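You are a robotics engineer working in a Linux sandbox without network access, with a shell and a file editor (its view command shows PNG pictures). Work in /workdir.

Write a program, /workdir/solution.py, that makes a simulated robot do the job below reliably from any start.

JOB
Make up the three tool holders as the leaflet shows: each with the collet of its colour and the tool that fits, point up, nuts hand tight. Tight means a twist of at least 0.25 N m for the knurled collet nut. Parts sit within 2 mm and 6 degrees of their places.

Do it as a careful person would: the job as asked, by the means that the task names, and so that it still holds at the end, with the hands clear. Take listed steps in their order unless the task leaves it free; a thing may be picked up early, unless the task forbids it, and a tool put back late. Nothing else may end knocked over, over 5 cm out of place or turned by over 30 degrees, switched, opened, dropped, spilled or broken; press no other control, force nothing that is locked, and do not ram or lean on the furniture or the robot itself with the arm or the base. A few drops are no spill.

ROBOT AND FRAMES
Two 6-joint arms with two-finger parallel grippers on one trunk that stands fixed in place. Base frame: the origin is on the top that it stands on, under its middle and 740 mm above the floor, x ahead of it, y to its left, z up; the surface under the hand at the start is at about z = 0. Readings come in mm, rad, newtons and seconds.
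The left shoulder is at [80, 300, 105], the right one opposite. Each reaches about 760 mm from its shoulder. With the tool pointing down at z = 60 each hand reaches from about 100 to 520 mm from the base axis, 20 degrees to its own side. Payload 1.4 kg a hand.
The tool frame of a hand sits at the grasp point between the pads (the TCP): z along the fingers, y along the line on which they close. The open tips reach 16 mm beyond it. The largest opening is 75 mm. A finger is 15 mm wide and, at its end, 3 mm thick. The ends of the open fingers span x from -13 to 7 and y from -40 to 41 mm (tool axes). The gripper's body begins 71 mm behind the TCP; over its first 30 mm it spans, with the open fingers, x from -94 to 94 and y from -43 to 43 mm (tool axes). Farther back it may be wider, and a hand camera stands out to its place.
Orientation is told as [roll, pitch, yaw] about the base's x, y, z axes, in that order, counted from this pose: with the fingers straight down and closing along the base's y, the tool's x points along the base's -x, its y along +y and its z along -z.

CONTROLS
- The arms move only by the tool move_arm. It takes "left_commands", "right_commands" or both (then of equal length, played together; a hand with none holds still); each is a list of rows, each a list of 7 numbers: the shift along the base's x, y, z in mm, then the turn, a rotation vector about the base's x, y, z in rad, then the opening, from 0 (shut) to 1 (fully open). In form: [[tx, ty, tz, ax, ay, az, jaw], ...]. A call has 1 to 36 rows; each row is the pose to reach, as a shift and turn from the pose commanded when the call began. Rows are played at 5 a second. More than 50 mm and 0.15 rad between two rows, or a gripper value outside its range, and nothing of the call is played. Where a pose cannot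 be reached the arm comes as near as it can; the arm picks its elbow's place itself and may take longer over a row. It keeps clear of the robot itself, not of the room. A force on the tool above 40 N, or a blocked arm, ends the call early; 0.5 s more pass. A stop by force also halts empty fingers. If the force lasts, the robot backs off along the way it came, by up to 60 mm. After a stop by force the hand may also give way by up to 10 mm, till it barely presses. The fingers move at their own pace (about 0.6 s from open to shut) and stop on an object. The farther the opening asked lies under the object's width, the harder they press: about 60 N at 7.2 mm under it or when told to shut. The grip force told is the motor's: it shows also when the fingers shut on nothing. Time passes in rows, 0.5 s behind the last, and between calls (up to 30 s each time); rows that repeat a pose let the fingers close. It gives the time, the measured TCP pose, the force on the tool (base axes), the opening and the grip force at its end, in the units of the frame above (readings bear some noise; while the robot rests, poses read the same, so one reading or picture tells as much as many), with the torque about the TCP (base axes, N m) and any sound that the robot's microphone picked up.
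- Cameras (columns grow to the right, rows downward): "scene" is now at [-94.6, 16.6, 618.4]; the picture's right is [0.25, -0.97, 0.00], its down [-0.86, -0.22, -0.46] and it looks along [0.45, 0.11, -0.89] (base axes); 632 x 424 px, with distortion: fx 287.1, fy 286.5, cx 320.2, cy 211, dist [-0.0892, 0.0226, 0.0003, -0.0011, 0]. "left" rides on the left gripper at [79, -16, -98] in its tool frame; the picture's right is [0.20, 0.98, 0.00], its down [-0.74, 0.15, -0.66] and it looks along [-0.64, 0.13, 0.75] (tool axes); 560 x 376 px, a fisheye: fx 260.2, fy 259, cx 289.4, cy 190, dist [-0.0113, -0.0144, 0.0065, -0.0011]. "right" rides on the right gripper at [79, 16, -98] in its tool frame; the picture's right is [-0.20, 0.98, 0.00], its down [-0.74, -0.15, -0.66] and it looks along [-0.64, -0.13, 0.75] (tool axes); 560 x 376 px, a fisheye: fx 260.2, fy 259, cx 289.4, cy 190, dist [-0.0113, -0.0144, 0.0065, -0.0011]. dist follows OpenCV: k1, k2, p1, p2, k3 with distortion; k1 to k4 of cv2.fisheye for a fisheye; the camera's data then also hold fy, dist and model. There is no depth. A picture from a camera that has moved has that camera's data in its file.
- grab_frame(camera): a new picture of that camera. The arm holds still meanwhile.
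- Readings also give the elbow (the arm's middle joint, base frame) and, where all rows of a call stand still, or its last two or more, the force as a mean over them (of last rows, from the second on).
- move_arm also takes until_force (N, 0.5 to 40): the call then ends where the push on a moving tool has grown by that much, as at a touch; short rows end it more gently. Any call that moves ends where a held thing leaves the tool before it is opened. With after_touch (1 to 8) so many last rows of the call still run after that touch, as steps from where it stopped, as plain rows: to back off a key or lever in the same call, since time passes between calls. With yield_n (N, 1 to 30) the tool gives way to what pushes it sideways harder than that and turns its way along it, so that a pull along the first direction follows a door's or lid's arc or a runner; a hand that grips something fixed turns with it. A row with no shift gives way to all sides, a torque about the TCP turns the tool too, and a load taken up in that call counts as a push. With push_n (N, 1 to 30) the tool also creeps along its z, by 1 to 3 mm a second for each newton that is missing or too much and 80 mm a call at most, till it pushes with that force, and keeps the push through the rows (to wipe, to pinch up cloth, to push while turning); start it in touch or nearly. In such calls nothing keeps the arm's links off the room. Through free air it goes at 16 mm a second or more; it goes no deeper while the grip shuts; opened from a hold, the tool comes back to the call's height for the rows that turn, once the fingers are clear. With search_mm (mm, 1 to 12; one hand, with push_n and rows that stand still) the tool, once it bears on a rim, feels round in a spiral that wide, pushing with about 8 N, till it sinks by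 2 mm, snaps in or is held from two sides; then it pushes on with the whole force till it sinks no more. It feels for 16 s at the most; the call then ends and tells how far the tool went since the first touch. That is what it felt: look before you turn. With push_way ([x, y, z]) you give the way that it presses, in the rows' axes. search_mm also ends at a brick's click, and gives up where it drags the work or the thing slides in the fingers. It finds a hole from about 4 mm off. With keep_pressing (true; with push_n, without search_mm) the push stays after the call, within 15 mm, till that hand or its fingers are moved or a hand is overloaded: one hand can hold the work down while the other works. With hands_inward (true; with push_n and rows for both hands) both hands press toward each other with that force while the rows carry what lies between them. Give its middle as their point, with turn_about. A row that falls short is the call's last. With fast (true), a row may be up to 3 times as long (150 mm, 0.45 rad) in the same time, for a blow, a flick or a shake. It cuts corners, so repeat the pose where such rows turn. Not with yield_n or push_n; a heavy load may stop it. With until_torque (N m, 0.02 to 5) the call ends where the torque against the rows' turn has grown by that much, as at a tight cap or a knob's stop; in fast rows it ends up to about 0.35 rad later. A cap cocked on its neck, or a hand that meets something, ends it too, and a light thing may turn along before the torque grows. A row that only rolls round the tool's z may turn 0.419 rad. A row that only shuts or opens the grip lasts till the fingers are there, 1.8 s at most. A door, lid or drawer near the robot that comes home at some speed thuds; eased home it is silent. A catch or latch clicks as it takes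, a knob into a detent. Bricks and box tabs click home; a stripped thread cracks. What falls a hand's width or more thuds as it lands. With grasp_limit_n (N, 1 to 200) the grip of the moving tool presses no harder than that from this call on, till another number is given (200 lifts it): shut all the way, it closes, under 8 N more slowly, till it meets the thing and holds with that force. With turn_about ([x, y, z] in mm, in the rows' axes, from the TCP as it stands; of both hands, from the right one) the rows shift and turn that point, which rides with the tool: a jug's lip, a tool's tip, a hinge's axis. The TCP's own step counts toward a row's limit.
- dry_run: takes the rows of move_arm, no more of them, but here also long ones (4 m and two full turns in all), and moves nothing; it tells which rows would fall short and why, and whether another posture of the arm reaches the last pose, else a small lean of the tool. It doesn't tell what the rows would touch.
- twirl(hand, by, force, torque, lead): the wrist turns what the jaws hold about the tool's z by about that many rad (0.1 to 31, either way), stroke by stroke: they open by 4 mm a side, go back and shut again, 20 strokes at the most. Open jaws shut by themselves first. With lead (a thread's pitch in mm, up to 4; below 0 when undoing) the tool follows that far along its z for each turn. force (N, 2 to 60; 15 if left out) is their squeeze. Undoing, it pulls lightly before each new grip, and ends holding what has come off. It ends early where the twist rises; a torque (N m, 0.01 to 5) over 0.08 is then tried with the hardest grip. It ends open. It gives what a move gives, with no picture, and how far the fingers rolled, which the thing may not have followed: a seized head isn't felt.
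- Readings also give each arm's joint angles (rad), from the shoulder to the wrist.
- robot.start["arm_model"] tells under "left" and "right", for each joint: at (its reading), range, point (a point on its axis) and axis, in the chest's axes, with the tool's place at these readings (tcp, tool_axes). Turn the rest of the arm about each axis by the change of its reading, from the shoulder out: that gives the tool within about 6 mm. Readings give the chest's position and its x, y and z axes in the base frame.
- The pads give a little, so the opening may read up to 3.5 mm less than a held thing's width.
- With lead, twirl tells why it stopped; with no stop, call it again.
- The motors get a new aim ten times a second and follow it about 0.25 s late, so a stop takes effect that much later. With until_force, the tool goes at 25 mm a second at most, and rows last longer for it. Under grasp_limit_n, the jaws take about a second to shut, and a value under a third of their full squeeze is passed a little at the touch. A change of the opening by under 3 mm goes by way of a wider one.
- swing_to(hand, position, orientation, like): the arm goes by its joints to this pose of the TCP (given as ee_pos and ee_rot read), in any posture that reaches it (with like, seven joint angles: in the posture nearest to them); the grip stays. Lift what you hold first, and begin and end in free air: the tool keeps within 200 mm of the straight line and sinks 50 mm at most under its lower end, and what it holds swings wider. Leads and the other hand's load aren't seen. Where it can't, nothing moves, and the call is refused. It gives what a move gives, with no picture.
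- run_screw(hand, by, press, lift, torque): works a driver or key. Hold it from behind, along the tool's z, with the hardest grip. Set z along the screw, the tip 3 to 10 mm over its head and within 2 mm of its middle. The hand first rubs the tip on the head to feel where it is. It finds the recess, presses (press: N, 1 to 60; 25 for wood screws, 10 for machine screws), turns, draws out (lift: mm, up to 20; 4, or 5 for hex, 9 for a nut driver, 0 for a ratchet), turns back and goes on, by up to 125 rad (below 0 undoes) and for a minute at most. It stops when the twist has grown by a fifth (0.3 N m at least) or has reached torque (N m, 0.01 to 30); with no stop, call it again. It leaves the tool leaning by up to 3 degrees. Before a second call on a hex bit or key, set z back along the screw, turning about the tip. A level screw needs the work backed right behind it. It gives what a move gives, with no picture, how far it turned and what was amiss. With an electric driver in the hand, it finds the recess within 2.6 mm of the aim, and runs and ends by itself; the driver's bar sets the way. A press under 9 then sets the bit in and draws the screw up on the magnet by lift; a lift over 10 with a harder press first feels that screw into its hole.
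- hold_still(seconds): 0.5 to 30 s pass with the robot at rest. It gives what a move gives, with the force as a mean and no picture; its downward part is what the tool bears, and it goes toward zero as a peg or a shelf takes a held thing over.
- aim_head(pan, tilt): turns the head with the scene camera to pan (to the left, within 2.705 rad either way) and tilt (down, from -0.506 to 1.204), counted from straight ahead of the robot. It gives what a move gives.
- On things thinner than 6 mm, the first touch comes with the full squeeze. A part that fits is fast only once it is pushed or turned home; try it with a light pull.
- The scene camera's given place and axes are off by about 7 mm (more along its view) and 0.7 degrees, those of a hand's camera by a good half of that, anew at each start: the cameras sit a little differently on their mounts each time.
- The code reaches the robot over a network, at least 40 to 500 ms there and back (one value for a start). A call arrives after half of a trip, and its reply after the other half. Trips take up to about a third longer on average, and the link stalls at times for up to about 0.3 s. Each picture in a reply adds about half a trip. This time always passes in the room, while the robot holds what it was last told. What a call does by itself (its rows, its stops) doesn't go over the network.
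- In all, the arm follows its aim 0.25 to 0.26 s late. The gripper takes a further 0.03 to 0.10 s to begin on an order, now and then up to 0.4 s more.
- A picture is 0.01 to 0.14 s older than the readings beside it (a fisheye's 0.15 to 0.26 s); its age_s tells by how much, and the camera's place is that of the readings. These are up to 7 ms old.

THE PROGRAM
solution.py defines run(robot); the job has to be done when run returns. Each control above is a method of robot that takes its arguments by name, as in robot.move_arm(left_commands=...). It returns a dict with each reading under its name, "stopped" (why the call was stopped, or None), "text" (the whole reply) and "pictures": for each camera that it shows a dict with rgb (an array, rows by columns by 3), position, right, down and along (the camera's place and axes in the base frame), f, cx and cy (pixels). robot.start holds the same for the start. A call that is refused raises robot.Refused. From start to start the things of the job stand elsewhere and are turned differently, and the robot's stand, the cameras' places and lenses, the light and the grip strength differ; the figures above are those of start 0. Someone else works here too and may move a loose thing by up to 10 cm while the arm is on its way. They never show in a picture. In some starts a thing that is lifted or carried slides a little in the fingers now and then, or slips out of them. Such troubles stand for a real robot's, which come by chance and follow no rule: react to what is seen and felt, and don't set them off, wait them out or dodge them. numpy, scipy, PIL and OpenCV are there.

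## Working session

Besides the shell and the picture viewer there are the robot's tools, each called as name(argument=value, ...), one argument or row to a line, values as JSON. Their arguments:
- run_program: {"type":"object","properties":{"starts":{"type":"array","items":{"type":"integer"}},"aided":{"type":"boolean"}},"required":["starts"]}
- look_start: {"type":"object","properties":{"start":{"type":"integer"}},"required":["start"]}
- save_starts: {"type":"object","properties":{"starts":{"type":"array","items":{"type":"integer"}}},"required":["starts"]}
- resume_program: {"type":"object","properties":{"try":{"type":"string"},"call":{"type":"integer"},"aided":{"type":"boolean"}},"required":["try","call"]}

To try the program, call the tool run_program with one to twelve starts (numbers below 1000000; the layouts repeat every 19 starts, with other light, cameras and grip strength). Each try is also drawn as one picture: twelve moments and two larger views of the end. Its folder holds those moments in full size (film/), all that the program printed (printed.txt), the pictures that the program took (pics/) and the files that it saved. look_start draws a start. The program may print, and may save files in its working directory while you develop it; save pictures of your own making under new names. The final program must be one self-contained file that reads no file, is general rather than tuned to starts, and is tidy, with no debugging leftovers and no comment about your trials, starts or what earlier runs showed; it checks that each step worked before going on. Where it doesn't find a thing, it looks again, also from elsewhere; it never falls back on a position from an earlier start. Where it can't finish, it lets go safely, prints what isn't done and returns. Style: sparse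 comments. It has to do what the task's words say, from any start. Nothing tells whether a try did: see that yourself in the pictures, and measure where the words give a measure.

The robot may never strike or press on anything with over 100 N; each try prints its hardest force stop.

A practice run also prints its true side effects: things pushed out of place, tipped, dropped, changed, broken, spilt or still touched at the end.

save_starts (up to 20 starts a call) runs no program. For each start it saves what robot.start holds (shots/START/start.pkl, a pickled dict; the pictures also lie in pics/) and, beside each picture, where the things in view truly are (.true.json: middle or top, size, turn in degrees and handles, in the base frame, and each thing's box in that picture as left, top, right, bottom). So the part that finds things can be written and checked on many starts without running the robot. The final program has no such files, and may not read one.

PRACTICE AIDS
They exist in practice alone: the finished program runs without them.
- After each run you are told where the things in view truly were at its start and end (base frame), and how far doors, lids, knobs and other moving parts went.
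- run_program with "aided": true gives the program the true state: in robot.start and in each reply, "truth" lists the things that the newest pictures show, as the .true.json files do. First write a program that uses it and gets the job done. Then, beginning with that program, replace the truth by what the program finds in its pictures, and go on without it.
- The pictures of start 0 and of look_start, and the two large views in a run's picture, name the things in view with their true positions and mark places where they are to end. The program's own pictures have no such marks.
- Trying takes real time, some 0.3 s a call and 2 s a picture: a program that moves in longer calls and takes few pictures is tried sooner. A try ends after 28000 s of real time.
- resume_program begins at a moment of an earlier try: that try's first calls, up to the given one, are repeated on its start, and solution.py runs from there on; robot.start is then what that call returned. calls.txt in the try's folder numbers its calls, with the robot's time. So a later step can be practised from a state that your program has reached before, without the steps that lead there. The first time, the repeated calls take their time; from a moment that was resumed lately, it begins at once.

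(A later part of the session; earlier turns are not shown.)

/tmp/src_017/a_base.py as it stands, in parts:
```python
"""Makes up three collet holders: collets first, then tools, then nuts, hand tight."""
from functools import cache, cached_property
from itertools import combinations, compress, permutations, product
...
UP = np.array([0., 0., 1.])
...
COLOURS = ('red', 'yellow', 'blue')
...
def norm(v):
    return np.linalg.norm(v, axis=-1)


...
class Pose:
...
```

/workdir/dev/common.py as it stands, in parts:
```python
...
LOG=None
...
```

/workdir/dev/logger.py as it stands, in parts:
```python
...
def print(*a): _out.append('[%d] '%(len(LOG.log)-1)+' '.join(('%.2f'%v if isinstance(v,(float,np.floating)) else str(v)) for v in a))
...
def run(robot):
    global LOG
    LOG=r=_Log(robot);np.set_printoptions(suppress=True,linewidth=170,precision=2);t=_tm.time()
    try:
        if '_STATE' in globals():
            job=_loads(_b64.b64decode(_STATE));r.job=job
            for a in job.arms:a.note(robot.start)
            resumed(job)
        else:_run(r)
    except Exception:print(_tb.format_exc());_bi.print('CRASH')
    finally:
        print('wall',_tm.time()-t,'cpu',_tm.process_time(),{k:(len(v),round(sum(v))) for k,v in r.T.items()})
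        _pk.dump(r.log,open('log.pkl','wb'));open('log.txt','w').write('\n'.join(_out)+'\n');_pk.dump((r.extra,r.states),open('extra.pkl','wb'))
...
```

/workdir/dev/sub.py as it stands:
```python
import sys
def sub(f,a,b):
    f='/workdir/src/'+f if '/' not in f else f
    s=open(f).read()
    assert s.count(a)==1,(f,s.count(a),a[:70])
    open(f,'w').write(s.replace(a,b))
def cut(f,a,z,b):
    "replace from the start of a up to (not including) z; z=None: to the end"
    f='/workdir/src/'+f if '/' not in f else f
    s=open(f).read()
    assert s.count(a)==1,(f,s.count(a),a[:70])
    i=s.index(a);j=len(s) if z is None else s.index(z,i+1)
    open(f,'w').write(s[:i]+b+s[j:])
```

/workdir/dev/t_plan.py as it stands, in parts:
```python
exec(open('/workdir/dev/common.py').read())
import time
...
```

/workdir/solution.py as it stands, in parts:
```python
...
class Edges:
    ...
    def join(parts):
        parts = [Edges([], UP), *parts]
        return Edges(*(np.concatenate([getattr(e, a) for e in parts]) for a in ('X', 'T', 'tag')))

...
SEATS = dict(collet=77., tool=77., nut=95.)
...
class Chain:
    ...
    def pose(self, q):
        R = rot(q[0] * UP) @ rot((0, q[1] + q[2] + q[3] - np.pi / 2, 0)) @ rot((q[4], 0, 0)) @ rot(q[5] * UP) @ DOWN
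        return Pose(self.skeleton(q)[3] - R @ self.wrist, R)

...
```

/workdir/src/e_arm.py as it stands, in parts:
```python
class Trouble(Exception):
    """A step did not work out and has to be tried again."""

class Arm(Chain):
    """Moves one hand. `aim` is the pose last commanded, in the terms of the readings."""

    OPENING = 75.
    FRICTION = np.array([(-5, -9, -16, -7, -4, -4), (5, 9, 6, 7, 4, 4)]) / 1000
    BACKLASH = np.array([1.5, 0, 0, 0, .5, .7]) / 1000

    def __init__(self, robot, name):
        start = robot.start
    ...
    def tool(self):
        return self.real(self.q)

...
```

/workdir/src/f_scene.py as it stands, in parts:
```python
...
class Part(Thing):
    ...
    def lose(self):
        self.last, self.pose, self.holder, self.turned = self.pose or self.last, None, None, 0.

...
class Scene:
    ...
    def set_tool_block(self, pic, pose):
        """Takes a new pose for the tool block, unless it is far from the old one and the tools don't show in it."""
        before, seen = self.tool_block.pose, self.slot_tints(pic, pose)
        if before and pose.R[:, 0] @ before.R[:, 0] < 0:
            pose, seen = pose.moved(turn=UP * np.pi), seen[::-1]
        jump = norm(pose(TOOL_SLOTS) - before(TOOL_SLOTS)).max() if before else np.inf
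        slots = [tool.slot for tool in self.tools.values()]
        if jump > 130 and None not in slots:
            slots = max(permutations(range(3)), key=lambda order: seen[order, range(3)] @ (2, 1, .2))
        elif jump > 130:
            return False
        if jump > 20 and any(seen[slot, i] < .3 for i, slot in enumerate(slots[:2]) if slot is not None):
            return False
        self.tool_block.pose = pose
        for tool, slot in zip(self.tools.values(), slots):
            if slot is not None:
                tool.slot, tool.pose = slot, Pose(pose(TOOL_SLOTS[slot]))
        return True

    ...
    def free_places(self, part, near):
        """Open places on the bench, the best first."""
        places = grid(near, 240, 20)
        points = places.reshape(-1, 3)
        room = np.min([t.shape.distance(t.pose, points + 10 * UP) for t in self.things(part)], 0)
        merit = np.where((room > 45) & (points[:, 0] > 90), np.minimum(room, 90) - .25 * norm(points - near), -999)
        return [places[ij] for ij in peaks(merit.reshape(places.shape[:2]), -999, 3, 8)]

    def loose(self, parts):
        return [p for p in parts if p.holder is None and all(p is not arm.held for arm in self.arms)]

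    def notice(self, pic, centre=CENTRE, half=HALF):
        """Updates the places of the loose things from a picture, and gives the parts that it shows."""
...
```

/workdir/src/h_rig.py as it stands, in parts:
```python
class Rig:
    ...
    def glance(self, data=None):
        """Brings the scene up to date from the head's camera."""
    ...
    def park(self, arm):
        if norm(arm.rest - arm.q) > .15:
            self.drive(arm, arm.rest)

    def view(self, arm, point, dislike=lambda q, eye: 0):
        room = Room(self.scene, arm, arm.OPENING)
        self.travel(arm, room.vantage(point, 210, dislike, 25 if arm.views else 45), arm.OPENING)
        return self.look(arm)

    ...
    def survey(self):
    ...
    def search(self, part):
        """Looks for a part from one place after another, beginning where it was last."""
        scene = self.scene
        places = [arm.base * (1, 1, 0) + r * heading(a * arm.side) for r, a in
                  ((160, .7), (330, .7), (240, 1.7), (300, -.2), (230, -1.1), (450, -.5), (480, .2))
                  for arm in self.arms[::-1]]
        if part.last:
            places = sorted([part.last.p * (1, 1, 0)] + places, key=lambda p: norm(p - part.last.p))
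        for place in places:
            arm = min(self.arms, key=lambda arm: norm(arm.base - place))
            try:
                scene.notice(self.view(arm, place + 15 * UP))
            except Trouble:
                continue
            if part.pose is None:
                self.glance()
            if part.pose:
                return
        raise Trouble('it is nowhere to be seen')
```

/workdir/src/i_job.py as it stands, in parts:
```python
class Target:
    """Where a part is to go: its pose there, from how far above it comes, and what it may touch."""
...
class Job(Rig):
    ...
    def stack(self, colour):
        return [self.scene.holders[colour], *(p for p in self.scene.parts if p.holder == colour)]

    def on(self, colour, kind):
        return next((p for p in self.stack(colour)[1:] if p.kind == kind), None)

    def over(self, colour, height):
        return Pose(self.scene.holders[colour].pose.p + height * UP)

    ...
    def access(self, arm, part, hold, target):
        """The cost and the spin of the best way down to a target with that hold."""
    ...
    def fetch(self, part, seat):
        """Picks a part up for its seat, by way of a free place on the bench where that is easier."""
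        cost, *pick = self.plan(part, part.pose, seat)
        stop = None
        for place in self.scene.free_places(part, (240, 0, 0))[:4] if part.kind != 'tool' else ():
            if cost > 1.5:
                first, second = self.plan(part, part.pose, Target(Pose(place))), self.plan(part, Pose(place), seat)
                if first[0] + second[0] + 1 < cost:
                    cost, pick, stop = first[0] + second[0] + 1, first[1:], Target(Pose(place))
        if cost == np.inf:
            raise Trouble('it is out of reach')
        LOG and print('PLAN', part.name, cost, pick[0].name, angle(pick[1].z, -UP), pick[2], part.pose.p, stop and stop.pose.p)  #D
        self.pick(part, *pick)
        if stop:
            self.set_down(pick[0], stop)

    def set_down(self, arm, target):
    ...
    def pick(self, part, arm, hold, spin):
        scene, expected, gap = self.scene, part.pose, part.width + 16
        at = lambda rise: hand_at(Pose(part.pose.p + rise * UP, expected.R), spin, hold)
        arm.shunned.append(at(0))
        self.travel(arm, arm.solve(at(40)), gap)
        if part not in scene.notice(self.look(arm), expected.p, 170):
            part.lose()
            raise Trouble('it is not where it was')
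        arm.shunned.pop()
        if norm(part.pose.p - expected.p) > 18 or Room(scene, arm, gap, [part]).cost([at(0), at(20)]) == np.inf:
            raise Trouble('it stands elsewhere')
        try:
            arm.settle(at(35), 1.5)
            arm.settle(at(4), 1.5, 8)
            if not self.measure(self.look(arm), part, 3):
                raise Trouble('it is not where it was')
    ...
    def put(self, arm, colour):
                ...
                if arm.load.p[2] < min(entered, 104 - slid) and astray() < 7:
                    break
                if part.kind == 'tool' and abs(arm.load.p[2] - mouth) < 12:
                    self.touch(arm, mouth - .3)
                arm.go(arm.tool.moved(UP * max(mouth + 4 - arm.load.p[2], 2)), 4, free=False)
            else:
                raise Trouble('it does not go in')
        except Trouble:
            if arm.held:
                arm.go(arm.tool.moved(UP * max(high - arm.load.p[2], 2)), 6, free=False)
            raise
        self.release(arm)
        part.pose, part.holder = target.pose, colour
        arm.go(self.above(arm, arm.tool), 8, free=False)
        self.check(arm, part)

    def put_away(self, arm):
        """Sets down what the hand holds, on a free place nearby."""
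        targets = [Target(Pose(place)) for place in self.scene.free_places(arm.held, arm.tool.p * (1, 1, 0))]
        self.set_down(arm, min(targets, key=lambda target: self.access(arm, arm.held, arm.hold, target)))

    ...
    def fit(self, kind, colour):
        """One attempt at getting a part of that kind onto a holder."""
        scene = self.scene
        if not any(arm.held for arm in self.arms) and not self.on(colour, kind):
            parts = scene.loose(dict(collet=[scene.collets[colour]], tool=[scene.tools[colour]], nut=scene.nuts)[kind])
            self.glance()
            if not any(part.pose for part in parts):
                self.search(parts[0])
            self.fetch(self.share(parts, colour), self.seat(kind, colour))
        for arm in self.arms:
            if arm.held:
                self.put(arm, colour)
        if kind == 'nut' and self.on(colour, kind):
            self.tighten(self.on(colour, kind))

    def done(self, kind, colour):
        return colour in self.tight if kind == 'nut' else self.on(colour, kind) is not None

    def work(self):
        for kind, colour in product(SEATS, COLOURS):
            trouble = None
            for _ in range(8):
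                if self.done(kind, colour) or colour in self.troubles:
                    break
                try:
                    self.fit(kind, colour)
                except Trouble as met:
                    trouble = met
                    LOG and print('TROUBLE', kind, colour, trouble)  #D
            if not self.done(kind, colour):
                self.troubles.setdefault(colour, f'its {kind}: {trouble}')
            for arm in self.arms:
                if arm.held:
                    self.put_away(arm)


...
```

```bash
cd /workdir; cat > /tmp/e.py <<'E'
import sys;sys.path.insert(0,'/workdir/dev')
from sub import *
sub('e_arm.py','''class Arm(Chain):''','''class DeadEnd(Trouble):
    """Trying the step again right now would not help."""


class Arm(Chain):''')
sub('f_scene.py','''    def loose(self, parts):''','''    def doubt(self, part):
        """Forgets where a part is, and trusts later sightings at that place less."""
        self.ghosts.append(part.pose.p)
        part.lose()

    def loose(self, parts):''')
sub('i_job.py','''            part.lose()
            raise Trouble('it is not where it was')''','''            scene.doubt(part)
            raise Trouble('it is not where it was')''')
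sub('i_job.py','''        if cost == np.inf:
            raise Trouble('it is out of reach')''','''        if cost == np.inf:
            self.scene.doubt(part)
            raise Trouble('it is out of reach')''')
cut('h_rig.py','''        for place in places:
            arm = min''',None,'''        self.stand_back()
        for place in places:
            self.glance()
            if part.pose is None:
                with suppress(Trouble):
                    scene.notice(self.view(min(self.arms, key=lambda arm: norm(arm.base - place)), place + 15 * UP))
            if part.pose:
                return
        raise DeadEnd('it is nowhere to be seen')


''')
sub('h_rig.py','''    def view(self''','''    def stand_back(self):
        for arm in self.arms:
            self.park(arm)

    def view(self''')
sub('a_base.py','from functools','from contextlib import suppress\nfrom functools')
cut('i_job.py','''    def work(self):''',None,'''    def step(self, kind, colour):
        """Tries a step until it is done or has failed too often."""
        for _ in range(8):
            try:
                self.fit(kind, colour)
            except Trouble as trouble:
                LOG and print('TROUBLE', kind, colour, trouble)  #D
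                self.troubles[colour] = trouble
                if isinstance(trouble, DeadEnd):
                    break
            if self.done(kind, colour):
                break
        for arm in self.arms:
            if arm.held:
                self.put_away(arm)

    def lacking(self, colour):
        return next((kind for kind in SEATS if not self.done(kind, colour)), None)

    def work(self):
        """Goes through the leaflet's steps, and a second time for whatever was left over."""
        for _, kind, colour in product(range(2), SEATS, COLOURS):
            if self.lacking(colour) == kind:
                self.step(kind, colour)


def run(robot):
    job = Job(robot)
    try:
        job.survey()
        job.work()
    except Trouble as trouble:
        print(f'Stopped early: {trouble}.')
    for arm, action in product(job.arms, (job.put_away, job.park)):
        with suppress(Trouble):
            action(arm)
    for colour in filter(job.lacking, COLOURS):
        print(f'Not done: the {colour} holder, from its {job.lacking(colour)} on '
              f'({job.troubles.get(colour, "not begun")}).')
''')
sub('i_job.py','''        for arm in self.arms:
            if arm.held:
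                self.put_away(arm)

    def lacking''','''        for arm in self.arms:
            self.put_away(arm)

    def lacking''')
sub('i_job.py','''        targets = [Target(Pose(place)) for place in self.scene.free_places(arm.held, arm.tool.p * (1, 1, 0))]
        self.set_down(arm, min(targets, key=lambda target: self.access(arm, arm.held, arm.hold, target)))''','''        if arm.held:
            targets = [Target(Pose(place)) for place in self.scene.free_places(arm.held, arm.tool.p * (1, 1, 0))]
            self.set_down(arm, min(targets, key=lambda target: self.access(arm, arm.held, arm.hold, target)))''')
sub('i_job.py','''        return next((p for p in self.stack(colour)[1:] if p.kind == kind), None)''','''        return next((p for p in self.scene.parts if (p.holder, p.kind) == (colour, kind)), None)''')
sub('/workdir/dev/logger.py','''        print('wall',''','''        _bi.print('\\n'.join(l for l in _out if any(w in l for w in ('TROUBLE','SLID','Not done','Stopped early','TIGHT')))[:900])
        print('wall',''')
E
python3 /tmp/e.py; dev/build.sh; cat > dev/final.py <<'E'
# builds the final, debug-free solution.py
import glob,re
s=''.join(open(f).read() for f in sorted(glob.glob('/workdir/src/*.py')))
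s='\n'.join(l for l in s.split('\n') if not l.endswith('#D'))
open('/workdir/solution.py','w').write(s)
for i,l in enumerate(s.split('\n')):
    if len(l)>120 or 'LOG' in l:print(i+1,len(l),l[:80])
E
sed -i 's/^\(            seen.why = .*\)$/\1  #D/; s/^\(        pic.fit = fit\)$/\1  #D/' src/f_scene.py; dev/build.sh; python3 dev/t_plan.py 0 6; python3 -m pyflakes solution.py 2>&1 | head
```

```text
0 l.20:.0 l.20:.1 l.20:.0 r.80:.2 l.50:.1 r.35:.0 l.20:.4 [l.00 2.8] l.35:.3 [l.20 2.8] r.35:.3 [l.20 2.7] 10
6 r.20:.0 r.35:.0 r.20:.1 r.35:.2 r.35:.0 r.35:.0 r.20:.3 [r.00 2.8] r-.20:2.4 >120,-100> r.35:.3 [r.00 2.8] r.35:.3 [r.00 2.8] 19
python3.13: No module named pyflakes
```

run_program(
  starts=[5,8,20,28,23,34,44,11,14,16,17,18],
)

```text
start 5: the program ran to its end; ended at 1133 s after 479 calls; force stops 0; side effects: none; picture: runs/018_start5/film.png
truly, at the start (base frame, mm): red-ringed collet middle [434.0, -99.0, 17.0], turned 179.0 degrees; thin end mill middle [327.0, -430.0, 37.0], turned -64.0 degrees; yellow-ringed collet middle [97.0, 130.0, 17.0], turned -161.0 degrees; spotting drill middle [278.0, -329.0, 41.0], turned -64.0 degrees; blue-ringed collet middle [337.0, 305.0, 17.0], turned 10.0 degrees; thick end mill middle [303.0, -380.0, 46.0], turned -64.0 degrees; knurled collet nut middle [437.0, 271.0, 11.0], turned -74.0 degrees; knurled collet nut middle [184.0, -60.0, 11.0], turned 169.0 degrees; knurled collet nut middle [511.0, -363.0, 11.0], turned 106.0 degrees; tool block middle [303.0, -380.0, 13.0], turned -64.0 degrees; collet block middle [285.0, 190.0, 9.0], turned -90.0 degrees; magnifying glass middle [670.0, 360.0, 9.0], turned -70.0 degrees; leaflet middle [591.0, -6.0, 133.0], turned -98.0 degrees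; calculator middle [670.0, -580.0, 10.0], turned -102.0 degrees
truly, at the end (base frame, mm): red-ringed collet middle [310.0, 0.0, 94.0], turned 168.0 degrees; yellow-ringed collet middle [310.0, -100.0, 94.0], turned -178.0 degrees; spotting drill middle [278.0, -329.0, 41.0], turned -64.0 degrees; blue-ringed collet middle [310.0, -200.0, 94.0], turned -61.0 degrees; thick end mill middle [303.0, -380.0, 46.0], turned -64.0 degrees; knurled collet nut middle [437.0, 271.0, 11.0], turned -74.0 degrees; knurled collet nut middle [184.0, -60.0, 11.0], turned 169.0 degrees; knurled collet nut middle [511.0, -363.0, 11.0], turned 106.0 degrees; tool block middle [303.0, -380.0, 13.0], turned -64.0 degrees
[62] TROUBLE collet yellow it slipped out of the fingers
[193] TROUBLE tool red it is nowhere to be seen
[250] TROUBLE tool yellow it is nowhere to be seen
[307] TROUBLE tool blue it is nowhere to be seen
[364] TROUBLE tool red it is nowhere to be seen
[421] TROUBLE tool yellow it is nowhere to be seen
[478] TROUBLE tool blue it is nowhere to be seen
[479] Not done: the red holder, from its tool on (it is nowhere to be seen).
[479] Not done: the yellow holder, from its tool on (it is nowhere to be seen).
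[479] Not done: the blue holder, from its tool on (it is nowhere to be seen).

start 8: the program ran to its end; ended at 999 s after 449 calls; force stops 0; side effects: none; picture: runs/018_start8/film.png
truly, at the start (base frame, mm): red-ringed collet middle [394.0, 102.0, 17.0], turned -128.0 degrees; yellow-ringed collet middle [182.0, -132.0, 17.0], turned 129.0 degrees; spotting drill middle [164.0, -319.0, 41.0], turned -78.0 degrees; blue-ringed collet middle [379.0, 204.0, 17.0], turned -121.0 degrees; knurled collet nut middle [386.0, 330.0, 11.0], turned 38.0 degrees; knurled collet nut middle [162.0, 141.0, 11.0], turned 52.0 degrees; knurled collet nut middle [444.0, -359.0, 11.0], turned 10.0 degrees; collet block middle [285.0, 190.0, 9.0], turned -90.0 degrees; tool block middle [175.0, -374.0, 13.0], turned -78.0 degrees; magnifying glass middle [670.0, 360.0, 9.0], turned -70.0 degrees; leaflet middle [633.0, -38.0, 133.0], turned -93.0 degrees; calculator middle [670.0, -580.0, 10.0], turned -102.0 degrees
truly, at the end (base frame, mm): red-ringed collet middle [310.0, 1.0, 94.0], turned -151.0 degrees; yellow-ringed collet middle [310.0, -100.0, 94.0], turned 129.0 degrees; spotting drill middle [164.0, -319.0, 41.0], turned -78.0 degrees; blue-ringed collet middle [310.0, -200.0, 94.0], turned -132.0 degrees; knurled collet nut middle [386.0, 330.0, 11.0], turned 38.0 degrees; knurled collet nut middle [162.0, 141.0, 11.0], turned 52.0 degrees; knurled collet nut middle [444.0, -359.0, 11.0], turned 10.0 degrees; tool block middle [175.0, -374.0, 13.0], turned -78.0 degrees; collet block middle [285.0, 190.0, 9.0], turned -90.0 degrees
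[163] TROUBLE tool red it is nowhere to be seen
[220] TROUBLE tool yellow it is nowhere to be seen
[277] TROUBLE tool blue it is nowhere to be seen
[334] TROUBLE tool red it is nowhere to be seen
[391] TROUBLE tool yellow it is nowhere to be seen
[448] TROUBLE tool blue it is nowhere to be seen
[449] Not done: the red holder, from its tool on (it is nowhere to be seen).
[449] Not done: the yellow holder, from its tool on (it is nowhere to be seen).
[449] Not done: the blue holder, from its tool on (it is nowhere to be seen).

start 20: the program ran to its end; ended at 1063 s after 448 calls; force stops 0; side effects: none; picture: runs/018_start20/film.png
truly, at the start (base frame, mm): red-ringed collet middle [155.0, -57.0, 17.0], turned -158.0 degrees; thin end mill middle [217.0, -340.0, 37.0], turned -70.0 degrees; yellow-ringed collet middle [391.0, 65.0, 17.0], turned -151.0 degrees; spotting drill middle [180.0, -234.0, 41.0], turned -70.0 degrees; blue-ringed collet middle [395.0, -31.0, 17.0], turned 67.0 degrees; thick end mill middle [199.0, -287.0, 46.0], turned -70.0 degrees; knurled collet nut middle [540.0, 249.0, 11.0], turned -62.0 degrees; knurled collet nut middle [369.0, 256.0, 11.0], turned 27.0 degrees; knurled collet nut middle [382.0, -238.0, 11.0], turned 159.0 degrees; collet block middle [285.0, 190.0, 9.0], turned -90.0 degrees; tool block middle [199.0, -287.0, 13.0], turned -70.0 degrees; leaflet middle [600.0, -141.0, 133.0], turned -72.0 degrees; magnifying glass middle [670.0, 360.0, 9.0], turned -70.0 degrees; calculator middle [670.0, -580.0, 10.0], turned -102.0 degrees
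truly, at the end (base frame, mm): red-ringed collet middle [310.0, 0.0, 94.0], turned 179.0 degrees; thin end mill middle [217.0, -340.0, 37.0], turned -70.0 degrees; yellow-ringed collet middle [310.0, -100.0, 94.0], turned -127.0 degrees; spotting drill middle [180.0, -234.0, 41.0], turned -70.0 degrees; blue-ringed collet middle [310.0, -200.0, 94.0], turned 140.0 degrees; thick end mill middle [199.0, -287.0, 46.0], turned -70.0 degrees; knurled collet nut middle [540.0, 249.0, 11.0], turned -62.0 degrees; knurled collet nut middle [369.0, 256.0, 11.0], turned 27.0 degrees; knurled collet nut middle [382.0, -238.0, 11.0], turned 159.0 degrees; tool block middle [199.0, -287.0, 13.0], turned -70.0 degrees
[67] regard 0.52 0.18 [-0.11  0.   -2.13] SLID 
[162] TROUBLE tool red it is nowhere to be seen
[219] TROUBLE tool yellow it is nowhere to be seen
[276] TROUBLE tool blue it is nowhere to be seen
[333] TROUBLE tool red it is nowhere to be seen
[390] TROUBLE tool yellow it is nowhere to be seen
[447] TROUBLE tool blue it is nowhere to be seen
[448] Not done: the red holder, from its tool on (it is nowhere to be seen).
[448] Not done: the yellow holder, from its tool on (it is nowhere to be seen).
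[448] Not done: the blue holder, from its tool on (it is nowhere to be seen).

start 28: the program ran to its end; ended at 996 s after 450 calls; force stops 0; side effects: none; picture: runs/018_start28/film.png
truly, at the start (base frame, mm): red-ringed collet middle [154.0, 238.0, 17.0], turned -108.0 degrees; yellow-ringed collet middle [317.0, 185.0, 17.0], turned 157.0 degrees; spotting drill middle [160.0, -285.0, 41.0], turned -72.0 degrees; blue-ringed collet middle [120.0, -106.0, 17.0], turned 175.0 degrees; knurled collet nut middle [397.0, 154.0, 11.0], turned 88.0 degrees; knurled collet nut middle [339.0, 76.0, 11.0], turned 180.0 degrees; knurled collet nut middle [394.0, -207.0, 11.0], turned 156.0 degrees; collet block middle [235.0, 190.0, 9.0], turned -90.0 degrees; leaflet middle [553.0, -119.0, 133.0], turned -86.0 degrees; tool block middle [177.0, -338.0, 13.0], turned -72.0 degrees; magnifying glass middle [620.0, 360.0, 9.0], turned -70.0 degrees; calculator middle [620.0, -580.0, 10.0], turned -102.0 degrees
truly, at the end (base frame, mm): red-ringed collet middle [260.0, 0.0, 94.0], turned -78.0 degrees; yellow-ringed collet middle [260.0, -100.0, 94.0], turned 120.0 degrees; spotting drill middle [160.0, -285.0, 41.0], turned -72.0 degrees; blue-ringed collet middle [260.0, -200.0, 94.0], turned 144.0 degrees; thick end mill middle [177.0, -338.0, 46.0], turned -72.0 degrees; knurled collet nut middle [397.0, 154.0, 11.0], turned 88.0 degrees; knurled collet nut middle [339.0, 76.0, 11.0], turned 180.0 degrees; knurled collet nut middle [394.0, -207.0, 11.0], turned 156.0 degrees; tool block middle [177.0, -338.0, 13.0], turned -72.0 degrees; collet block middle [235.0, 190.0, 9.0], turned -90.0 degrees
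[164] TROUBLE tool red it is nowhere to be seen
[221] TROUBLE tool yellow it is nowhere to be seen
[278] TROUBLE tool blue it is nowhere to be seen
[335] TROUBLE tool red it is nowhere to be seen
[392] TROUBLE tool yellow it is nowhere to be seen
[449] TROUBLE tool blue it is nowhere to be seen
[450] Not done: the red holder, from its tool on (it is nowhere to be seen).
[450] Not done: the yellow holder, from its tool on (it is nowhere to be seen).
[450] Not done: the blue holder, from its tool on (it is nowhere to be seen).

start 23: the program ran to its end; ended at 1058 s after 418 calls; force stops 0; side effects: none; picture: runs/018_start23/film.png
truly, at the start (base frame, mm): red-ringed collet middle [96.0, 77.0, 17.0], turned 76.0 degrees; thin end mill middle [262.0, -448.0, 37.0], turned -125.0 degrees; yellow-ringed collet middle [428.0, 222.0, 17.0], turned 41.0 degrees; spotting drill middle [326.0, -356.0, 41.0], turned -125.0 degrees; blue-ringed collet middle [157.0, 79.0, 17.0], turned 6.0 degrees; thick end mill middle [294.0, -402.0, 46.0], turned -125.0 degrees; knurled collet nut middle [374.0, 54.0, 11.0], turned 179.0 degrees; knurled collet nut middle [320.0, 328.0, 11.0], turned 161.0 degrees; knurled collet nut middle [426.0, -166.0, 11.0], turned -111.0 degrees; tool block middle [294.0, -402.0, 13.0], turned -125.0 degrees; collet block middle [285.0, 190.0, 9.0], turned -90.0 degrees; magnifying glass middle [670.0, 360.0, 9.0], turned -70.0 degrees; leaflet middle [642.0, -107.0, 133.0], turned -105.0 degrees; calculator middle [670.0, -580.0, 10.0], turned -102.0 degrees
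truly, at the end (base frame, mm): red-ringed collet middle [310.0, 0.0, 94.0], turned 117.0 degrees; yellow-ringed collet middle [310.0, -100.0, 94.0], turned -6.0 degrees; spotting drill middle [326.0, -356.0, 41.0], turned -125.0 degrees; blue-ringed collet middle [310.0, -200.0, 94.0], turned -42.0 degrees; knurled collet nut middle [374.0, 54.0, 11.0], turned 179.0 degrees; knurled collet nut middle [320.0, 328.0, 11.0], turned 161.0 degrees; knurled collet nut middle [426.0, -166.0, 11.0], turned -111.0 degrees; tool block middle [294.0, -402.0, 13.0], turned -125.0 degrees
[152] TROUBLE tool red it is nowhere to be seen
[205] TROUBLE tool yellow it is nowhere to be seen
[258] TROUBLE tool blue it is nowhere to be seen
[311] TROUBLE tool red it is nowhere to be seen
[364] TROUBLE tool yellow it is nowhere to be seen
[417] TROUBLE tool blue it is nowhere to be seen
[418] Not done: the red holder, from its tool on (it is nowhere to be seen).
[418] Not done: the yellow holder, from its tool on (it is nowhere to be seen).
[418] Not done: the blue holder, from its tool on (it is nowhere to be seen).

start 34: the program ran to its end; ended at 1075 s after 452 calls; force stops 0; side effects: none; picture: runs/018_start34/film.png
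truly, at the start (base frame, mm): red-ringed collet middle [393.0, -179.0, 17.0], turned -168.0 degrees; thin end mill middle [207.0, -383.0, 37.0], turned -64.0 degrees; yellow-ringed collet middle [375.0, 207.0, 17.0], turned 29.0 degrees; spotting drill middle [158.0, -282.0, 41.0], turned -64.0 degrees; blue-ringed collet middle [460.0, 270.0, 17.0], turned -16.0 degrees; thick end mill middle [182.0, -332.0, 46.0], turned -64.0 degrees; knurled collet nut middle [406.0, -90.0, 11.0], turned 48.0 degrees; knurled collet nut middle [218.0, -94.0, 11.0], turned 149.0 degrees; knurled collet nut middle [401.0, -435.0, 11.0], turned -43.0 degrees; collet block middle [285.0, 190.0, 9.0], turned -90.0 degrees; tool block middle [182.0, -332.0, 13.0], turned -64.0 degrees; leaflet middle [623.0, -149.0, 133.0], turned -78.0 degrees; magnifying glass middle [670.0, 360.0, 9.0], turned -70.0 degrees; calculator middle [670.0, -580.0, 10.0], turned -102.0 degrees
truly, at the end (base frame, mm): red-ringed collet middle [310.0, 0.0, 94.0], turned -179.0 degrees; yellow-ringed collet middle [310.0, -100.0, 94.0], turned -20.0 degrees; spotting drill middle [158.0, -282.0, 41.0], turned -64.0 degrees; blue-ringed collet middle [310.0, -200.0, 94.0], turned -40.0 degrees; thick end mill middle [182.0, -332.0, 46.0], turned -64.0 degrees; knurled collet nut middle [406.0, -90.0, 11.0], turned 48.0 degrees; knurled collet nut middle [218.0, -94.0, 11.0], turned 149.0 degrees; knurled collet nut middle [401.0, -435.0, 11.0], turned -43.0 degrees; tool block middle [182.0, -332.0, 13.0], turned -64.0 degrees
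[34] regard 0.57 0.57 [-0.22  0.22 -2.27] SLID 
[166] TROUBLE tool red it is nowhere to be seen
[223] TROUBLE tool yellow it is nowhere to be seen
[280] TROUBLE tool blue it is nowhere to be seen
[337] TROUBLE tool red it is nowhere to be seen
[394] TROUBLE tool yellow it is nowhere to be seen
[451] TROUBLE tool blue it is nowhere to be seen
[452] Not done: the red holder, from its tool on (it is nowhere to be seen).
[452] Not done: the yellow holder, from its tool on (it is nowhere to be seen).
[452] Not done: the blue holder, from its tool on (it is nowhere to be seen).

start 44: the program ran to its end; ended at 990 s after 469 calls; force stops 0; side effects: none; picture: runs/018_start44/film.png
truly, at the start (base frame, mm): red-ringed collet middle [438.0, -41.0, 17.0], turned -42.0 degrees; thin end mill middle [245.0, -621.0, 37.0], turned -84.0 degrees; yellow-ringed collet middle [407.0, 25.0, 17.0], turned 171.0 degrees; spotting drill middle [234.0, -510.0, 41.0], turned -84.0 degrees; blue-ringed collet middle [164.0, 46.0, 17.0], turned -100.0 degrees; thick end mill middle [240.0, -565.0, 46.0], turned -84.0 degrees; knurled collet nut middle [368.0, -77.0, 11.0], turned -106.0 degrees; knurled collet nut middle [160.0, -255.0, 11.0], turned 26.0 degrees; knurled collet nut middle [74.0, -565.0, 11.0], turned 76.0 degrees; leaflet middle [586.0, -370.0, 133.0], turned -94.0 degrees; magnifying glass middle [620.0, 210.0, 9.0], turned -70.0 degrees; collet block middle [235.0, 40.0, 9.0], turned -90.0 degrees; tool block middle [240.0, -565.0, 13.0], turned -84.0 degrees
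truly, at the end (base frame, mm): red-ringed collet middle [260.0, -150.0, 94.0], turned -31.0 degrees; thin end mill middle [245.0, -621.0, 37.0], turned -84.0 degrees; yellow-ringed collet middle [260.0, -250.0, 94.0], turned 136.0 degrees; spotting drill middle [234.0, -510.0, 41.0], turned -84.0 degrees; thick end mill middle [240.0, -565.0, 46.0], turned -84.0 degrees; knurled collet nut middle [368.0, -77.0, 11.0], turned -106.0 degrees; knurled collet nut middle [160.0, -255.0, 11.0], turned 26.0 degrees; knurled collet nut middle [74.0, -565.0, 11.0], turned 76.0 degrees; tool block middle [240.0, -565.0, 13.0], turned -84.0 degrees
[23] TROUBLE collet red it is not where it was
[183] TROUBLE tool red it is nowhere to be seen
[240] TROUBLE tool yellow it is nowhere to be seen
[297] TROUBLE tool blue it is nowhere to be seen
[354] TROUBLE tool red it is nowhere to be seen
[411] TROUBLE tool yellow it is nowhere to be seen
[468] TROUBLE tool blue it is nowhere to be seen
[469] Not done: the red holder, from its tool on (it is nowhere to be seen).
[469] Not done: the yellow holder, from its tool on (it is nowhere to be seen).
[469] Not done: the blue holder, from its tool on (it is nowhere to be seen).

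start 11: the program ran to its end; ended at 950 s after 424 calls; force stops 0; side effects: none; picture: runs/018_start11/film.png
truly, at the start (base frame, mm): red-ringed collet middle [411.0, -169.0, 17.0], turned 171.0 degrees; yellow-ringed collet middle [217.0, 76.0, 17.0], turned 168.0 degrees; spotting drill middle [223.0, -302.0, 41.0], turned -112.0 degrees; blue-ringed collet middle [390.0, 297.0, 17.0], turned 31.0 degrees; thick end mill middle [202.0, -354.0, 46.0], turned -112.0 degrees; knurled collet nut middle [207.0, -31.0, 11.0], turned 80.0 degrees; knurled collet nut middle [403.0, -51.0, 11.0], turned -80.0 degrees; knurled collet nut middle [165.0, -104.0, 11.0], turned 158.0 degrees; collet block middle [285.0, 190.0, 9.0], turned -90.0 degrees; tool block middle [202.0, -354.0, 13.0], turned -112.0 degrees; magnifying glass middle [670.0, 360.0, 9.0], turned -70.0 degrees; leaflet middle [657.0, -118.0, 133.0], turned -97.0 degrees; calculator middle [670.0, -580.0, 10.0], turned -102.0 degrees
truly, at the end (base frame, mm): red-ringed collet middle [310.0, 0.0, 94.0], turned 171.0 degrees; yellow-ringed collet middle [310.0, -100.0, 94.0], turned 143.0 degrees; spotting drill middle [223.0, -302.0, 41.0], turned -112.0 degrees; blue-ringed collet middle [310.0, -200.0, 94.0], turned -17.0 degrees; thick end mill middle [202.0, -354.0, 46.0], turned -112.0 degrees; knurled collet nut middle [207.0, -31.0, 11.0], turned 80.0 degrees; knurled collet nut middle [403.0, -51.0, 11.0], turned -80.0 degrees; knurled collet nut middle [165.0, -104.0, 11.0], turned 158.0 degrees; tool block middle [202.0, -354.0, 13.0], turned -112.0 degrees
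[158] TROUBLE tool red it is nowhere to be seen
[211] TROUBLE tool yellow it is nowhere to be seen
[264] TROUBLE tool blue it is nowhere to be seen
[317] TROUBLE tool red it is nowhere to be seen
[370] TROUBLE tool yellow it is nowhere to be seen
[423] TROUBLE tool blue it is nowhere to be seen
[424] Not done: the red holder, from its tool on (it is nowhere to be seen).
[424] Not done: the yellow holder, from its tool on (it is nowhere to be seen).
[424] Not done: the blue holder, from its tool on (it is nowhere to be seen).

start 14: the program ran to its end; ended at 1109 s after 450 calls; force stops 0; side effects: none; picture: runs/018_start14/film.png
truly, at the start (base frame, mm): red-ringed collet middle [371.0, 163.0, 17.0], turned 30.0 degrees; thin end mill middle [375.0, -537.0, 37.0], turned -53.0 degrees; yellow-ringed collet middle [130.0, 33.0, 17.0], turned -121.0 degrees; spotting drill middle [308.0, -447.0, 41.0], turned -53.0 degrees; blue-ringed collet middle [462.0, -70.0, 17.0], turned 73.0 degrees; thick end mill middle [341.0, -492.0, 46.0], turned -53.0 degrees; knurled collet nut middle [424.0, -145.0, 11.0], turned -31.0 degrees; knurled collet nut middle [394.0, 74.0, 11.0], turned -128.0 degrees; knurled collet nut middle [154.0, -190.0, 11.0], turned 149.0 degrees; tool block middle [341.0, -492.0, 13.0], turned -53.0 degrees; collet block middle [285.0, 140.0, 9.0], turned -90.0 degrees; magnifying glass middle [670.0, 310.0, 9.0], turned -70.0 degrees; leaflet middle [625.0, -64.0, 133.0], turned -95.0 degrees
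truly, at the end (base frame, mm): red-ringed collet middle [310.0, -50.0, 94.0], turned -17.0 degrees; thin end mill middle [375.0, -537.0, 37.0], turned -53.0 degrees; yellow-ringed collet middle [310.0, -150.0, 94.0], turned -169.0 degrees; blue-ringed collet middle [310.0, -250.0, 94.0], turned 61.0 degrees; thick end mill middle [341.0, -492.0, 46.0], turned -53.0 degrees; knurled collet nut middle [424.0, -145.0, 11.0], turned -31.0 degrees; knurled collet nut middle [394.0, 74.0, 11.0], turned -128.0 degrees; knurled collet nut middle [154.0, -190.0, 11.0], turned 149.0 degrees; tool block middle [341.0, -492.0, 13.0], turned -53.0 degrees
[23] TROUBLE collet red it stands elsewhere
[164] TROUBLE tool red it is nowhere to be seen
[221] TROUBLE tool yellow it is nowhere to be seen
[278] TROUBLE tool blue it is nowhere to be seen
[335] TROUBLE tool red it is nowhere to be seen
[392] TROUBLE tool yellow it is nowhere to be seen
[449] TROUBLE tool blue it is nowhere to be seen
[450] Not done: the red holder, from its tool on (it is nowhere to be seen).
[450] Not done: the yellow holder, from its tool on (it is nowhere to be seen).
[450] Not done: the blue holder, from its tool on (it is nowhere to be seen).

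start 16: the program ran to its end; ended at 974 s after 447 calls; force stops 0; side effects: none; picture: runs/018_start16/film.png
truly, at the start (base frame, mm): red-ringed collet middle [426.0, -172.0, 17.0], turned -149.0 degrees; thin end mill middle [142.0, -480.0, 37.0], turned -97.0 degrees; yellow-ringed collet middle [438.0, -49.0, 17.0], turned -155.0 degrees; blue-ringed collet middle [538.0, 57.0, 17.0], turned -25.0 degrees; thick end mill middle [149.0, -424.0, 46.0], turned -97.0 degrees; knurled collet nut middle [167.0, 40.0, 11.0], turned -83.0 degrees; knurled collet nut middle [191.0, -56.0, 11.0], turned 77.0 degrees; knurled collet nut middle [400.0, -315.0, 11.0], turned -109.0 degrees; collet block middle [285.0, 140.0, 9.0], turned -90.0 degrees; leaflet middle [601.0, -208.0, 133.0], turned -99.0 degrees; tool block middle [149.0, -424.0, 13.0], turned -97.0 degrees; magnifying glass middle [670.0, 310.0, 9.0], turned -70.0 degrees
truly, at the end (base frame, mm): red-ringed collet middle [310.0, -50.0, 94.0], turned -174.0 degrees; thin end mill middle [142.0, -480.0, 37.0], turned -97.0 degrees; yellow-ringed collet middle [310.0, -150.0, 94.0], turned 180.0 degrees; blue-ringed collet middle [310.0, -250.0, 94.0], turned -33.0 degrees; knurled collet nut middle [167.0, 40.0, 11.0], turned -83.0 degrees; knurled collet nut middle [191.0, -56.0, 11.0], turned 77.0 degrees; knurled collet nut middle [400.0, -315.0, 11.0], turned -109.0 degrees; tool block middle [149.0, -424.0, 13.0], turned -97.0 degrees
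[161] TROUBLE tool red it is nowhere to be seen
[218] TROUBLE tool yellow it is nowhere to be seen
[275] TROUBLE tool blue it is nowhere to be seen
[332] TROUBLE tool red it is nowhere to be seen
[389] TROUBLE tool yellow it is nowhere to be seen
[446] TROUBLE tool blue it is nowhere to be seen
[447] Not done: the red holder, from its tool on (it is nowhere to be seen).
[447] Not done: the yellow holder, from its tool on (it is nowhere to be seen).
[447] Not done: the blue holder, from its tool on (it is nowhere to be seen).

start 17: the program ran to its end; ended at 1312 s after 541 calls; force stops 0; side effects: none; picture: runs/018_start17/film.png
truly, at the start (base frame, mm): red-ringed collet middle [249.0, -29.0, 17.0], turned -161.0 degrees; thin end mill middle [198.0, -334.0, 37.0], turned -80.0 degrees; yellow-ringed collet middle [552.0, 73.0, 17.0], turned -121.0 degrees; spotting drill middle [178.0, -224.0, 41.0], turned -80.0 degrees; blue-ringed collet middle [419.0, -99.0, 17.0], turned -171.0 degrees; thick end mill middle [188.0, -279.0, 46.0], turned -80.0 degrees; knurled collet nut middle [266.0, 359.0, 11.0], turned 97.0 degrees; knurled collet nut middle [396.0, 129.0, 11.0], turned 130.0 degrees; knurled collet nut middle [389.0, -334.0, 11.0], turned -164.0 degrees; collet block middle [285.0, 190.0, 9.0], turned -90.0 degrees; leaflet middle [614.0, -210.0, 133.0], turned -100.0 degrees; tool block middle [188.0, -279.0, 13.0], turned -80.0 degrees; magnifying glass middle [670.0, 360.0, 9.0], turned -70.0 degrees; calculator middle [670.0, -580.0, 10.0], turned -102.0 degrees
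truly, at the end (base frame, mm): red-ringed collet middle [310.0, 0.0, 94.0], turned -115.0 degrees; thin end mill middle [198.0, -334.0, 37.0], turned -80.0 degrees; yellow-ringed collet middle [310.0, -100.0, 94.0], turned -152.0 degrees; spotting drill middle [178.0, -224.0, 41.0], turned -80.0 degrees; blue-ringed collet middle [310.0, -200.0, 94.0], turned 142.0 degrees; thick end mill middle [188.0, -279.0, 46.0], turned -80.0 degrees; knurled collet nut middle [266.0, 359.0, 11.0], turned 97.0 degrees; knurled collet nut middle [396.0, 129.0, 11.0], turned 130.0 degrees; knurled collet nut middle [389.0, -334.0, 11.0], turned -164.0 degrees; tool block middle [188.0, -279.0, 13.0], turned -80.0 degrees
[255] TROUBLE tool red it is nowhere to be seen
[312] TROUBLE tool yellow it is nowhere to be seen
[369] TROUBLE tool blue it is nowhere to be seen
[426] TROUBLE tool red it is nowhere to be seen
[483] TROUBLE tool yellow it is nowhere to be seen
[540] TROUBLE tool blue it is nowhere to be seen
[541] Not done: the red holder, from its tool on (it is nowhere to be seen).
[541] Not done: the yellow holder, from its tool on (it is nowhere to be seen).
[541] Not done: the blue holder, from its tool on (it is nowhere to be seen).

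start 18: the program ran to its end; ended at 1014 s after 448 calls; force stops 0; side effects: none; picture: runs/018_start18/film.png
truly, at the start (base frame, mm): red-ringed collet middle [336.0, 317.0, 17.0], turned 119.0 degrees; thin end mill middle [166.0, -446.0, 37.0], turned -93.0 degrees; yellow-ringed collet middle [182.0, -100.0, 17.0], turned 100.0 degrees; blue-ringed collet middle [417.0, -37.0, 17.0], turned 31.0 degrees; knurled collet nut middle [468.0, 188.0, 11.0], turned 174.0 degrees; knurled collet nut middle [124.0, -93.0, 11.0], turned -100.0 degrees; knurled collet nut middle [447.0, -94.0, 11.0], turned 82.0 degrees; collet block middle [285.0, 190.0, 9.0], turned -90.0 degrees; tool block middle [170.0, -390.0, 13.0], turned -93.0 degrees; magnifying glass middle [670.0, 360.0, 9.0], turned -70.0 degrees; leaflet middle [653.0, -94.0, 133.0], turned -83.0 degrees; calculator middle [670.0, -580.0, 10.0], turned -102.0 degrees
truly, at the end (base frame, mm): red-ringed collet middle [310.0, 0.0, 94.0], turned 68.0 degrees; yellow-ringed collet middle [310.0, -100.0, 94.0], turned 121.0 degrees; spotting drill middle [173.0, -334.0, 41.0], turned -93.0 degrees; blue-ringed collet middle [310.0, -200.0, 94.0], turned -19.0 degrees; knurled collet nut middle [468.0, 188.0, 11.0], turned 174.0 degrees; knurled collet nut middle [124.0, -93.0, 11.0], turned -100.0 degrees; knurled collet nut middle [447.0, -94.0, 11.0], turned 82.0 degrees; tool block middle [170.0, -390.0, 13.0], turned -93.0 degrees
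[162] TROUBLE tool red it is nowhere to be seen
[219] TROUBLE tool yellow it is nowhere to be seen
[276] TROUBLE tool blue it is nowhere to be seen
[333] TROUBLE tool red it is nowhere to be seen
[390] TROUBLE tool yellow it is nowhere to be seen
[447] TROUBLE tool blue it is nowhere to be seen
[448] Not done: the red holder, from its tool on (it is nowhere to be seen).
[448] Not done: the yellow holder, from its tool on (it is nowhere to be seen).
[448] Not done: the blue holder, from its tool on (it is nowhere to be seen).
```

```bash
cd /workdir; python3 - <<'E'
import sys;sys.path.insert(0,'/workdir/dev')
from sub import *
sub('f_scene.py','''        if jump > 130 and None not in slots:''','''        if before is None or jump > 130 and None not in slots:''')
E
python3 dev/t_scene.py 2>&1 | cut -c1-110 | head -19; grep -h "check collet" runs/018_*/log.txt | awk '{print $4,$6,$8,$9,$(NF)}' | sed 's/for //' | tr '\n' ';'; echo; dev/p 018_start5 55 72; grep PLAN runs/018_start17/log.txt; dev/p 018_start44 20 30; grep -c hover runs/018*/log.txt | cut -d: -f2 | tr '\n' ' '
```

```text
0 fix [ 9. -4.] ryb 6 2 1 1 miss blue [209. 451.] (hidden) 2.3
1 fix [-3.  4.] ryb 0 - 0 - 2.4
2 fix [-2.  0.] ryb 0 - 1 - 2.4
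3 fix [3. 4.] ryb 3 - 1 - 2.2
4 fix [-8.  1.] ryb 8 - 0 - 2.2
5 fix [0. 4.] ryb 0 - 1 - miss dark [ 511. -363.] (hidden) 2.3
6 fix [2. 8.] ryb 1 0 0 1 2.1
7 fix [ 5. -1.] ryb 2 - 0 - 2.5
8 fix [-4.  6.] ryb 2 - 0 - 3.4
9 fix [13. -4.] ryb 1 - 1 - 2.7
10 fix [ 2. -2.] ryb 1 - 0 - miss yellow [515. 291.] (hidden) 2.0
11 fix [  6. -11.] ryb 6 - 1 - 2.1
12 fix [0. 0.] ryb 3 0 - 0 miss dark [425. 585.] (hidden) 2.7
13 fix [6. 8.] ryb 6 - 1 - 2.3
14 fix [0. 6.] ryb 2 - 0 - 1.9
15 fix [ -3. -14.] ryb 1 - 1 - miss dark [218. -94.] miss dark [ 401. -435.] (hidden) 2.2
16 fix [27. -3.] ryb 9 - 1 - 2.3
17 fix [-5. -8.] ryb 0 - 0 - 3.3
18 fix [-3.  0.] ryb 1 - 0 - 2.2
red 0.73 0.91 0.05];yellow 0.72 0.94 0.12];blue 0.63 0.90 0.09];red 0.58 0.90 0.07];yellow 0.62 0.96 -0.46];blue 0.59 0.91 -0.04];red 0.63 0.93 -0.17];yellow 0.67 0.93 -0.48];blue 0.61 0.88 -0.03];red 0.64 0.89 ];yellow 0.74 0.90 -0.48];blue 0.67 0.91 -0.41];red 0.67 0.92 -0.57];yellow 0.57 0.91 0.21];blue 0.63 0.96 -0.43];red 0.63 0.93 -0.39];yellow 0.66 0.94 -0.43];blue 0.64 0.88 -0.03];red 0.54 0.89 -0.34];yellow 0.70 0.89 -0.06];blue 0.62 0.94 0.07];red 0.64 0.95 -1.06];yellow 0.69 0.92 -0.18];blue 0.63 0.94 -0.73];red 0.70 0.93 -0.69];yellow 0.75 0.90 ];blue 0.69 0.84 -0.32];red 0.60 0.90 0.08];yellow 0.61 0.91 -0.38];blue 0.63 0.93 -0.73];red 0.66 0.93 -0.58];yellow 0.69 0.93 -0.72];blue 0.74 0.88 -0.29];red 0.64 0.91 -0.85];yellow 0.58 0.94 -0.16];blue 0.73 0.91 ];
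[55] look 0.66 103 [-0.3  0.1  0.4] [-0.   0.1  0.1]
[55] measure collet yellow 0.64 [-0.75  0.99 -0.46] 
[61] look 0.63 47 [0. 0. 0.] [0. 0. 0.]
[61] measure collet yellow 0.65 [ 0.5  -0.51 -0.14] 
[62]   > stopped in row 9 (left hand): the held thing left the tool; the commanded pose is now the measured one
[62] TROUBLE collet yellow it slipped out of the fingers
[63] glance 0.72 330 [-0.6 -0.1 -6.4] [0. 0. 0.]
[63] PLAN collet yellow 0.18 left 0.35 -0.84 [ 97.23 138.09   0.13] None
[65] look 0.64 188 [-0.7 -0.1  0.4] [ 0.1  0.1 -0.1]
[69] look 0.67 97 [-0.5 -0.3  0.2] [ 0.   0.2 -0.2]
[69] measure collet yellow 0.67 [-0.9   0.58 -0.38] 
[21] PLAN collet for the red holder 1.29 right 0.65 0.00 [245.21 -36.7    0.19] None
[59] PLAN collet for the yellow holder 0.25 left 0.50 -0.42 [551.79  61.77   0.3 ] None
[165] PLAN collet for the blue holder 0.06 right 0.20 1.26 [ 413.41 -108.53   -0.38] None
[20] glance 0.80 273 [-2.4 -2.8 -3.8] [ 0.1 -0.  -0.1]
[21] glance 0.80 272 [-2.4 -2.5 -3.5] [ 0.1  0.  -0.1]
[21] PLAN collet red 0.01 right 0.20 0.63 [438.03 -41.83   0.25] None
[23] look 0.00 0 [0. 0. 0.] [0. 0. 0.]
[23] TROUBLE collet red it is not where it was
[24] glance 0.80 191 [-2.  -1.7 -2.2] [ 0.1  0.1 -0.2]
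[26] glance 0.80 293 [-2.1 -2.6 -3.4] [ 0.1  0.  -0.1]
[26] PLAN collet red 0.25 right 0.50 0.42 [521.53 -52.91   0.24] None
[28] look 0.00 0 [0. 0. 0.] [0. 0. 0.]
3 3 3 14 3 3 3 3 3 3 3 3 
```

```bash
cd /workdir; dev/p 018_start17 59 165 'look|  >' | head -90
```

```text
[59] glance 0.81 287 [  1.7  -0.7 -14. ] [ 0.1  0.2 -0. ]
[59] PLAN collet yellow 0.25 left 0.50 -0.42 [551.79  61.77   0.3 ] None
[65] measure collet yellow 0.54 [-4.16  0.01 -0.95] 
[71] measure collet yellow 0.55 [-0.33 -0.23 -0.64] 
[73] regard 0.68 0.59 [ 0.04 -0.01  0.07]  
[75] regard 0.71 0.64 [ 0.02 -0.03  0.03]  
[79] regard 0.64 0.59 [-0.   -0.   -0.01]  
[79] hover (0, 0, 0) [ -0.    -0.22 101.38] [-0.5  0.9 -2.8]
[80]   sank [ 0.14 -0.33 92.09] [ 1.4 -1.4  0.4]
[81]   sank [-0.08 -0.84 91.02] [ 2.  -1.3  1.4]
[88] regard 0.65 0.60 [ 0.01 -0.03  0.02]  
[88] hover (0, 0, 0) [  0.32   0.83 102.94] [-1.1  1.5 -1. ]
[89]   sank [-0.92  0.05 94.39] [ 0.7 -0.9  1.6]
[90]   sank [ 0.03 -0.17 91.83] [ 0.1 -0.6  1.1]
[97] regard 0.66 0.61 [ 0.   -0.03 -0.  ]  
[97] hover (0.4, 0, 0) [ -0.03  -0.32 102.81] [-1.8  2.4 -2.7]
[98]   sank [ 0.17 -0.62 93.95] [ 1.  -3.1  0.5]
[99]   sank [ 0.35 -0.48 91.42] [ 1.4 -2.1  2.6]
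[102] regard 0.65 0.55 [ 0.   -0.01  0.  ]  
[102] hover (-0.4, 0, 0) [ -0.36   1.05 103.17] [-1.2  2.  -0.8]
[103]   sank [-1.28  0.64 92.52] [ 0.8 -0.6 -0.3]
[104]   sank [-0.81  0.64 92.07] [ 0.9 -3.4  2.2]
[108] regard 0.67 0.66 [-0.01 -0.01 -0.01]  
[108] hover (1.2, 0, 0) [  0.94  -1.43 102.84] [-0.4  2.1 -1.1]
[109]   sank [-0.12 -0.81 92.76] [ 2.5 -3.3  0.9]
[110]   sank [-0.21 -1.12 92.02] [ 2.3 -3.7  3.9]
[113] regard 0.65 0.60 [ 0.01 -0.01  0.02]  
[113] hover (-1.2, 0, 0) [ -0.91   0.76 102.71] [ 2.  -3.9 -0.7]
[114]   sank [-0.64  0.54 94.33] [ 2.  -1.9 -0.5]
[115]   sank [-1.23 -0.42 91.25] [ 1.7 -1.6  1.7]
[120] regard 0.69 0.66 [-0.01  0.05 -0.01]  
[126] regard 0.63 0.52 [ 0.   -0.01  0.  ]  
[126] hover (0, 0.8, 0) [  1.49   0.84 102.05] [-0.3  0.8 -2.8]
[127]   sank [  2.96  -2.17 100.16] [ 1.1 -1.6  0.9]
[131] regard 0.61 0.58 [ 0.01 -0.02  0.02]  
[131] hover (0, -0.8, 0) [ -1.73  -0.74 101.28] [ 1.5 -3.8 -0.1]
[132]   sank [-0.99 -2.37 98.41] [ 2.1 -1.7  0.3]
[139] regard 0.67 0.65 [-0.02  0.05 -0.03]  
[139] hover (2.4, 0, 0) [  0.15  -1.79 103.21] [ 0.1 -1.3 -1. ]
[140]   sank [ 0.35 -0.89 93.42] [-0.8  0.4 -1. ]
[141]   sank [-0.92 -1.32 91.  ] [ 0.2 -0.9  4.4]
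[145] regard 0.67 0.63 [0.01 0.02 0.02]  
[145] hover (-2.4, 0, 0) [ -1.25   1.83 104.3 ] [ 0.6 -1.8 -0.5]
[146]   sank [-2.32  2.02 92.51] [ 2.2 -2.5  0.7]
[147]   sank [-1.44  2.14 90.77] [ 1.6 -2.1  6.3]
[151] regard 0.66 0.58 [-0.   -0.04 -0.01]  
[151] hover (3.8, 0, 0) [  2.84  -3.59 104.52] [-1.3  3.  -2.6]
[152]   sank [  3.    -6.18 100.82] [ 1.4 -2.2  3.2]
[158] regard 0.66 0.69 [ 0.   -0.01  0.01]  
[158] hover (-3.8, 0, 0) [ -2.11   3.75 102.06] [ 0.9 -2.9  0.2]
[159]   sank [-1.83  3.3  94.1 ] [ 2.3 -2.7  1.3]
[160]   sank [-1.63  3.15 89.98] [-1.7  1.7  4.5]
[164] check collet yellow 0.74 0.90 [ 0.    0.01 -0.48] 
[165] glance 0.82 301 [  0.9  -0.4 -14.5] [ 0.1  0.2 -0. ]
[165] PLAN collet blue 0.06 right 0.20 1.26 [ 413.41 -108.53   -0.38] None
```

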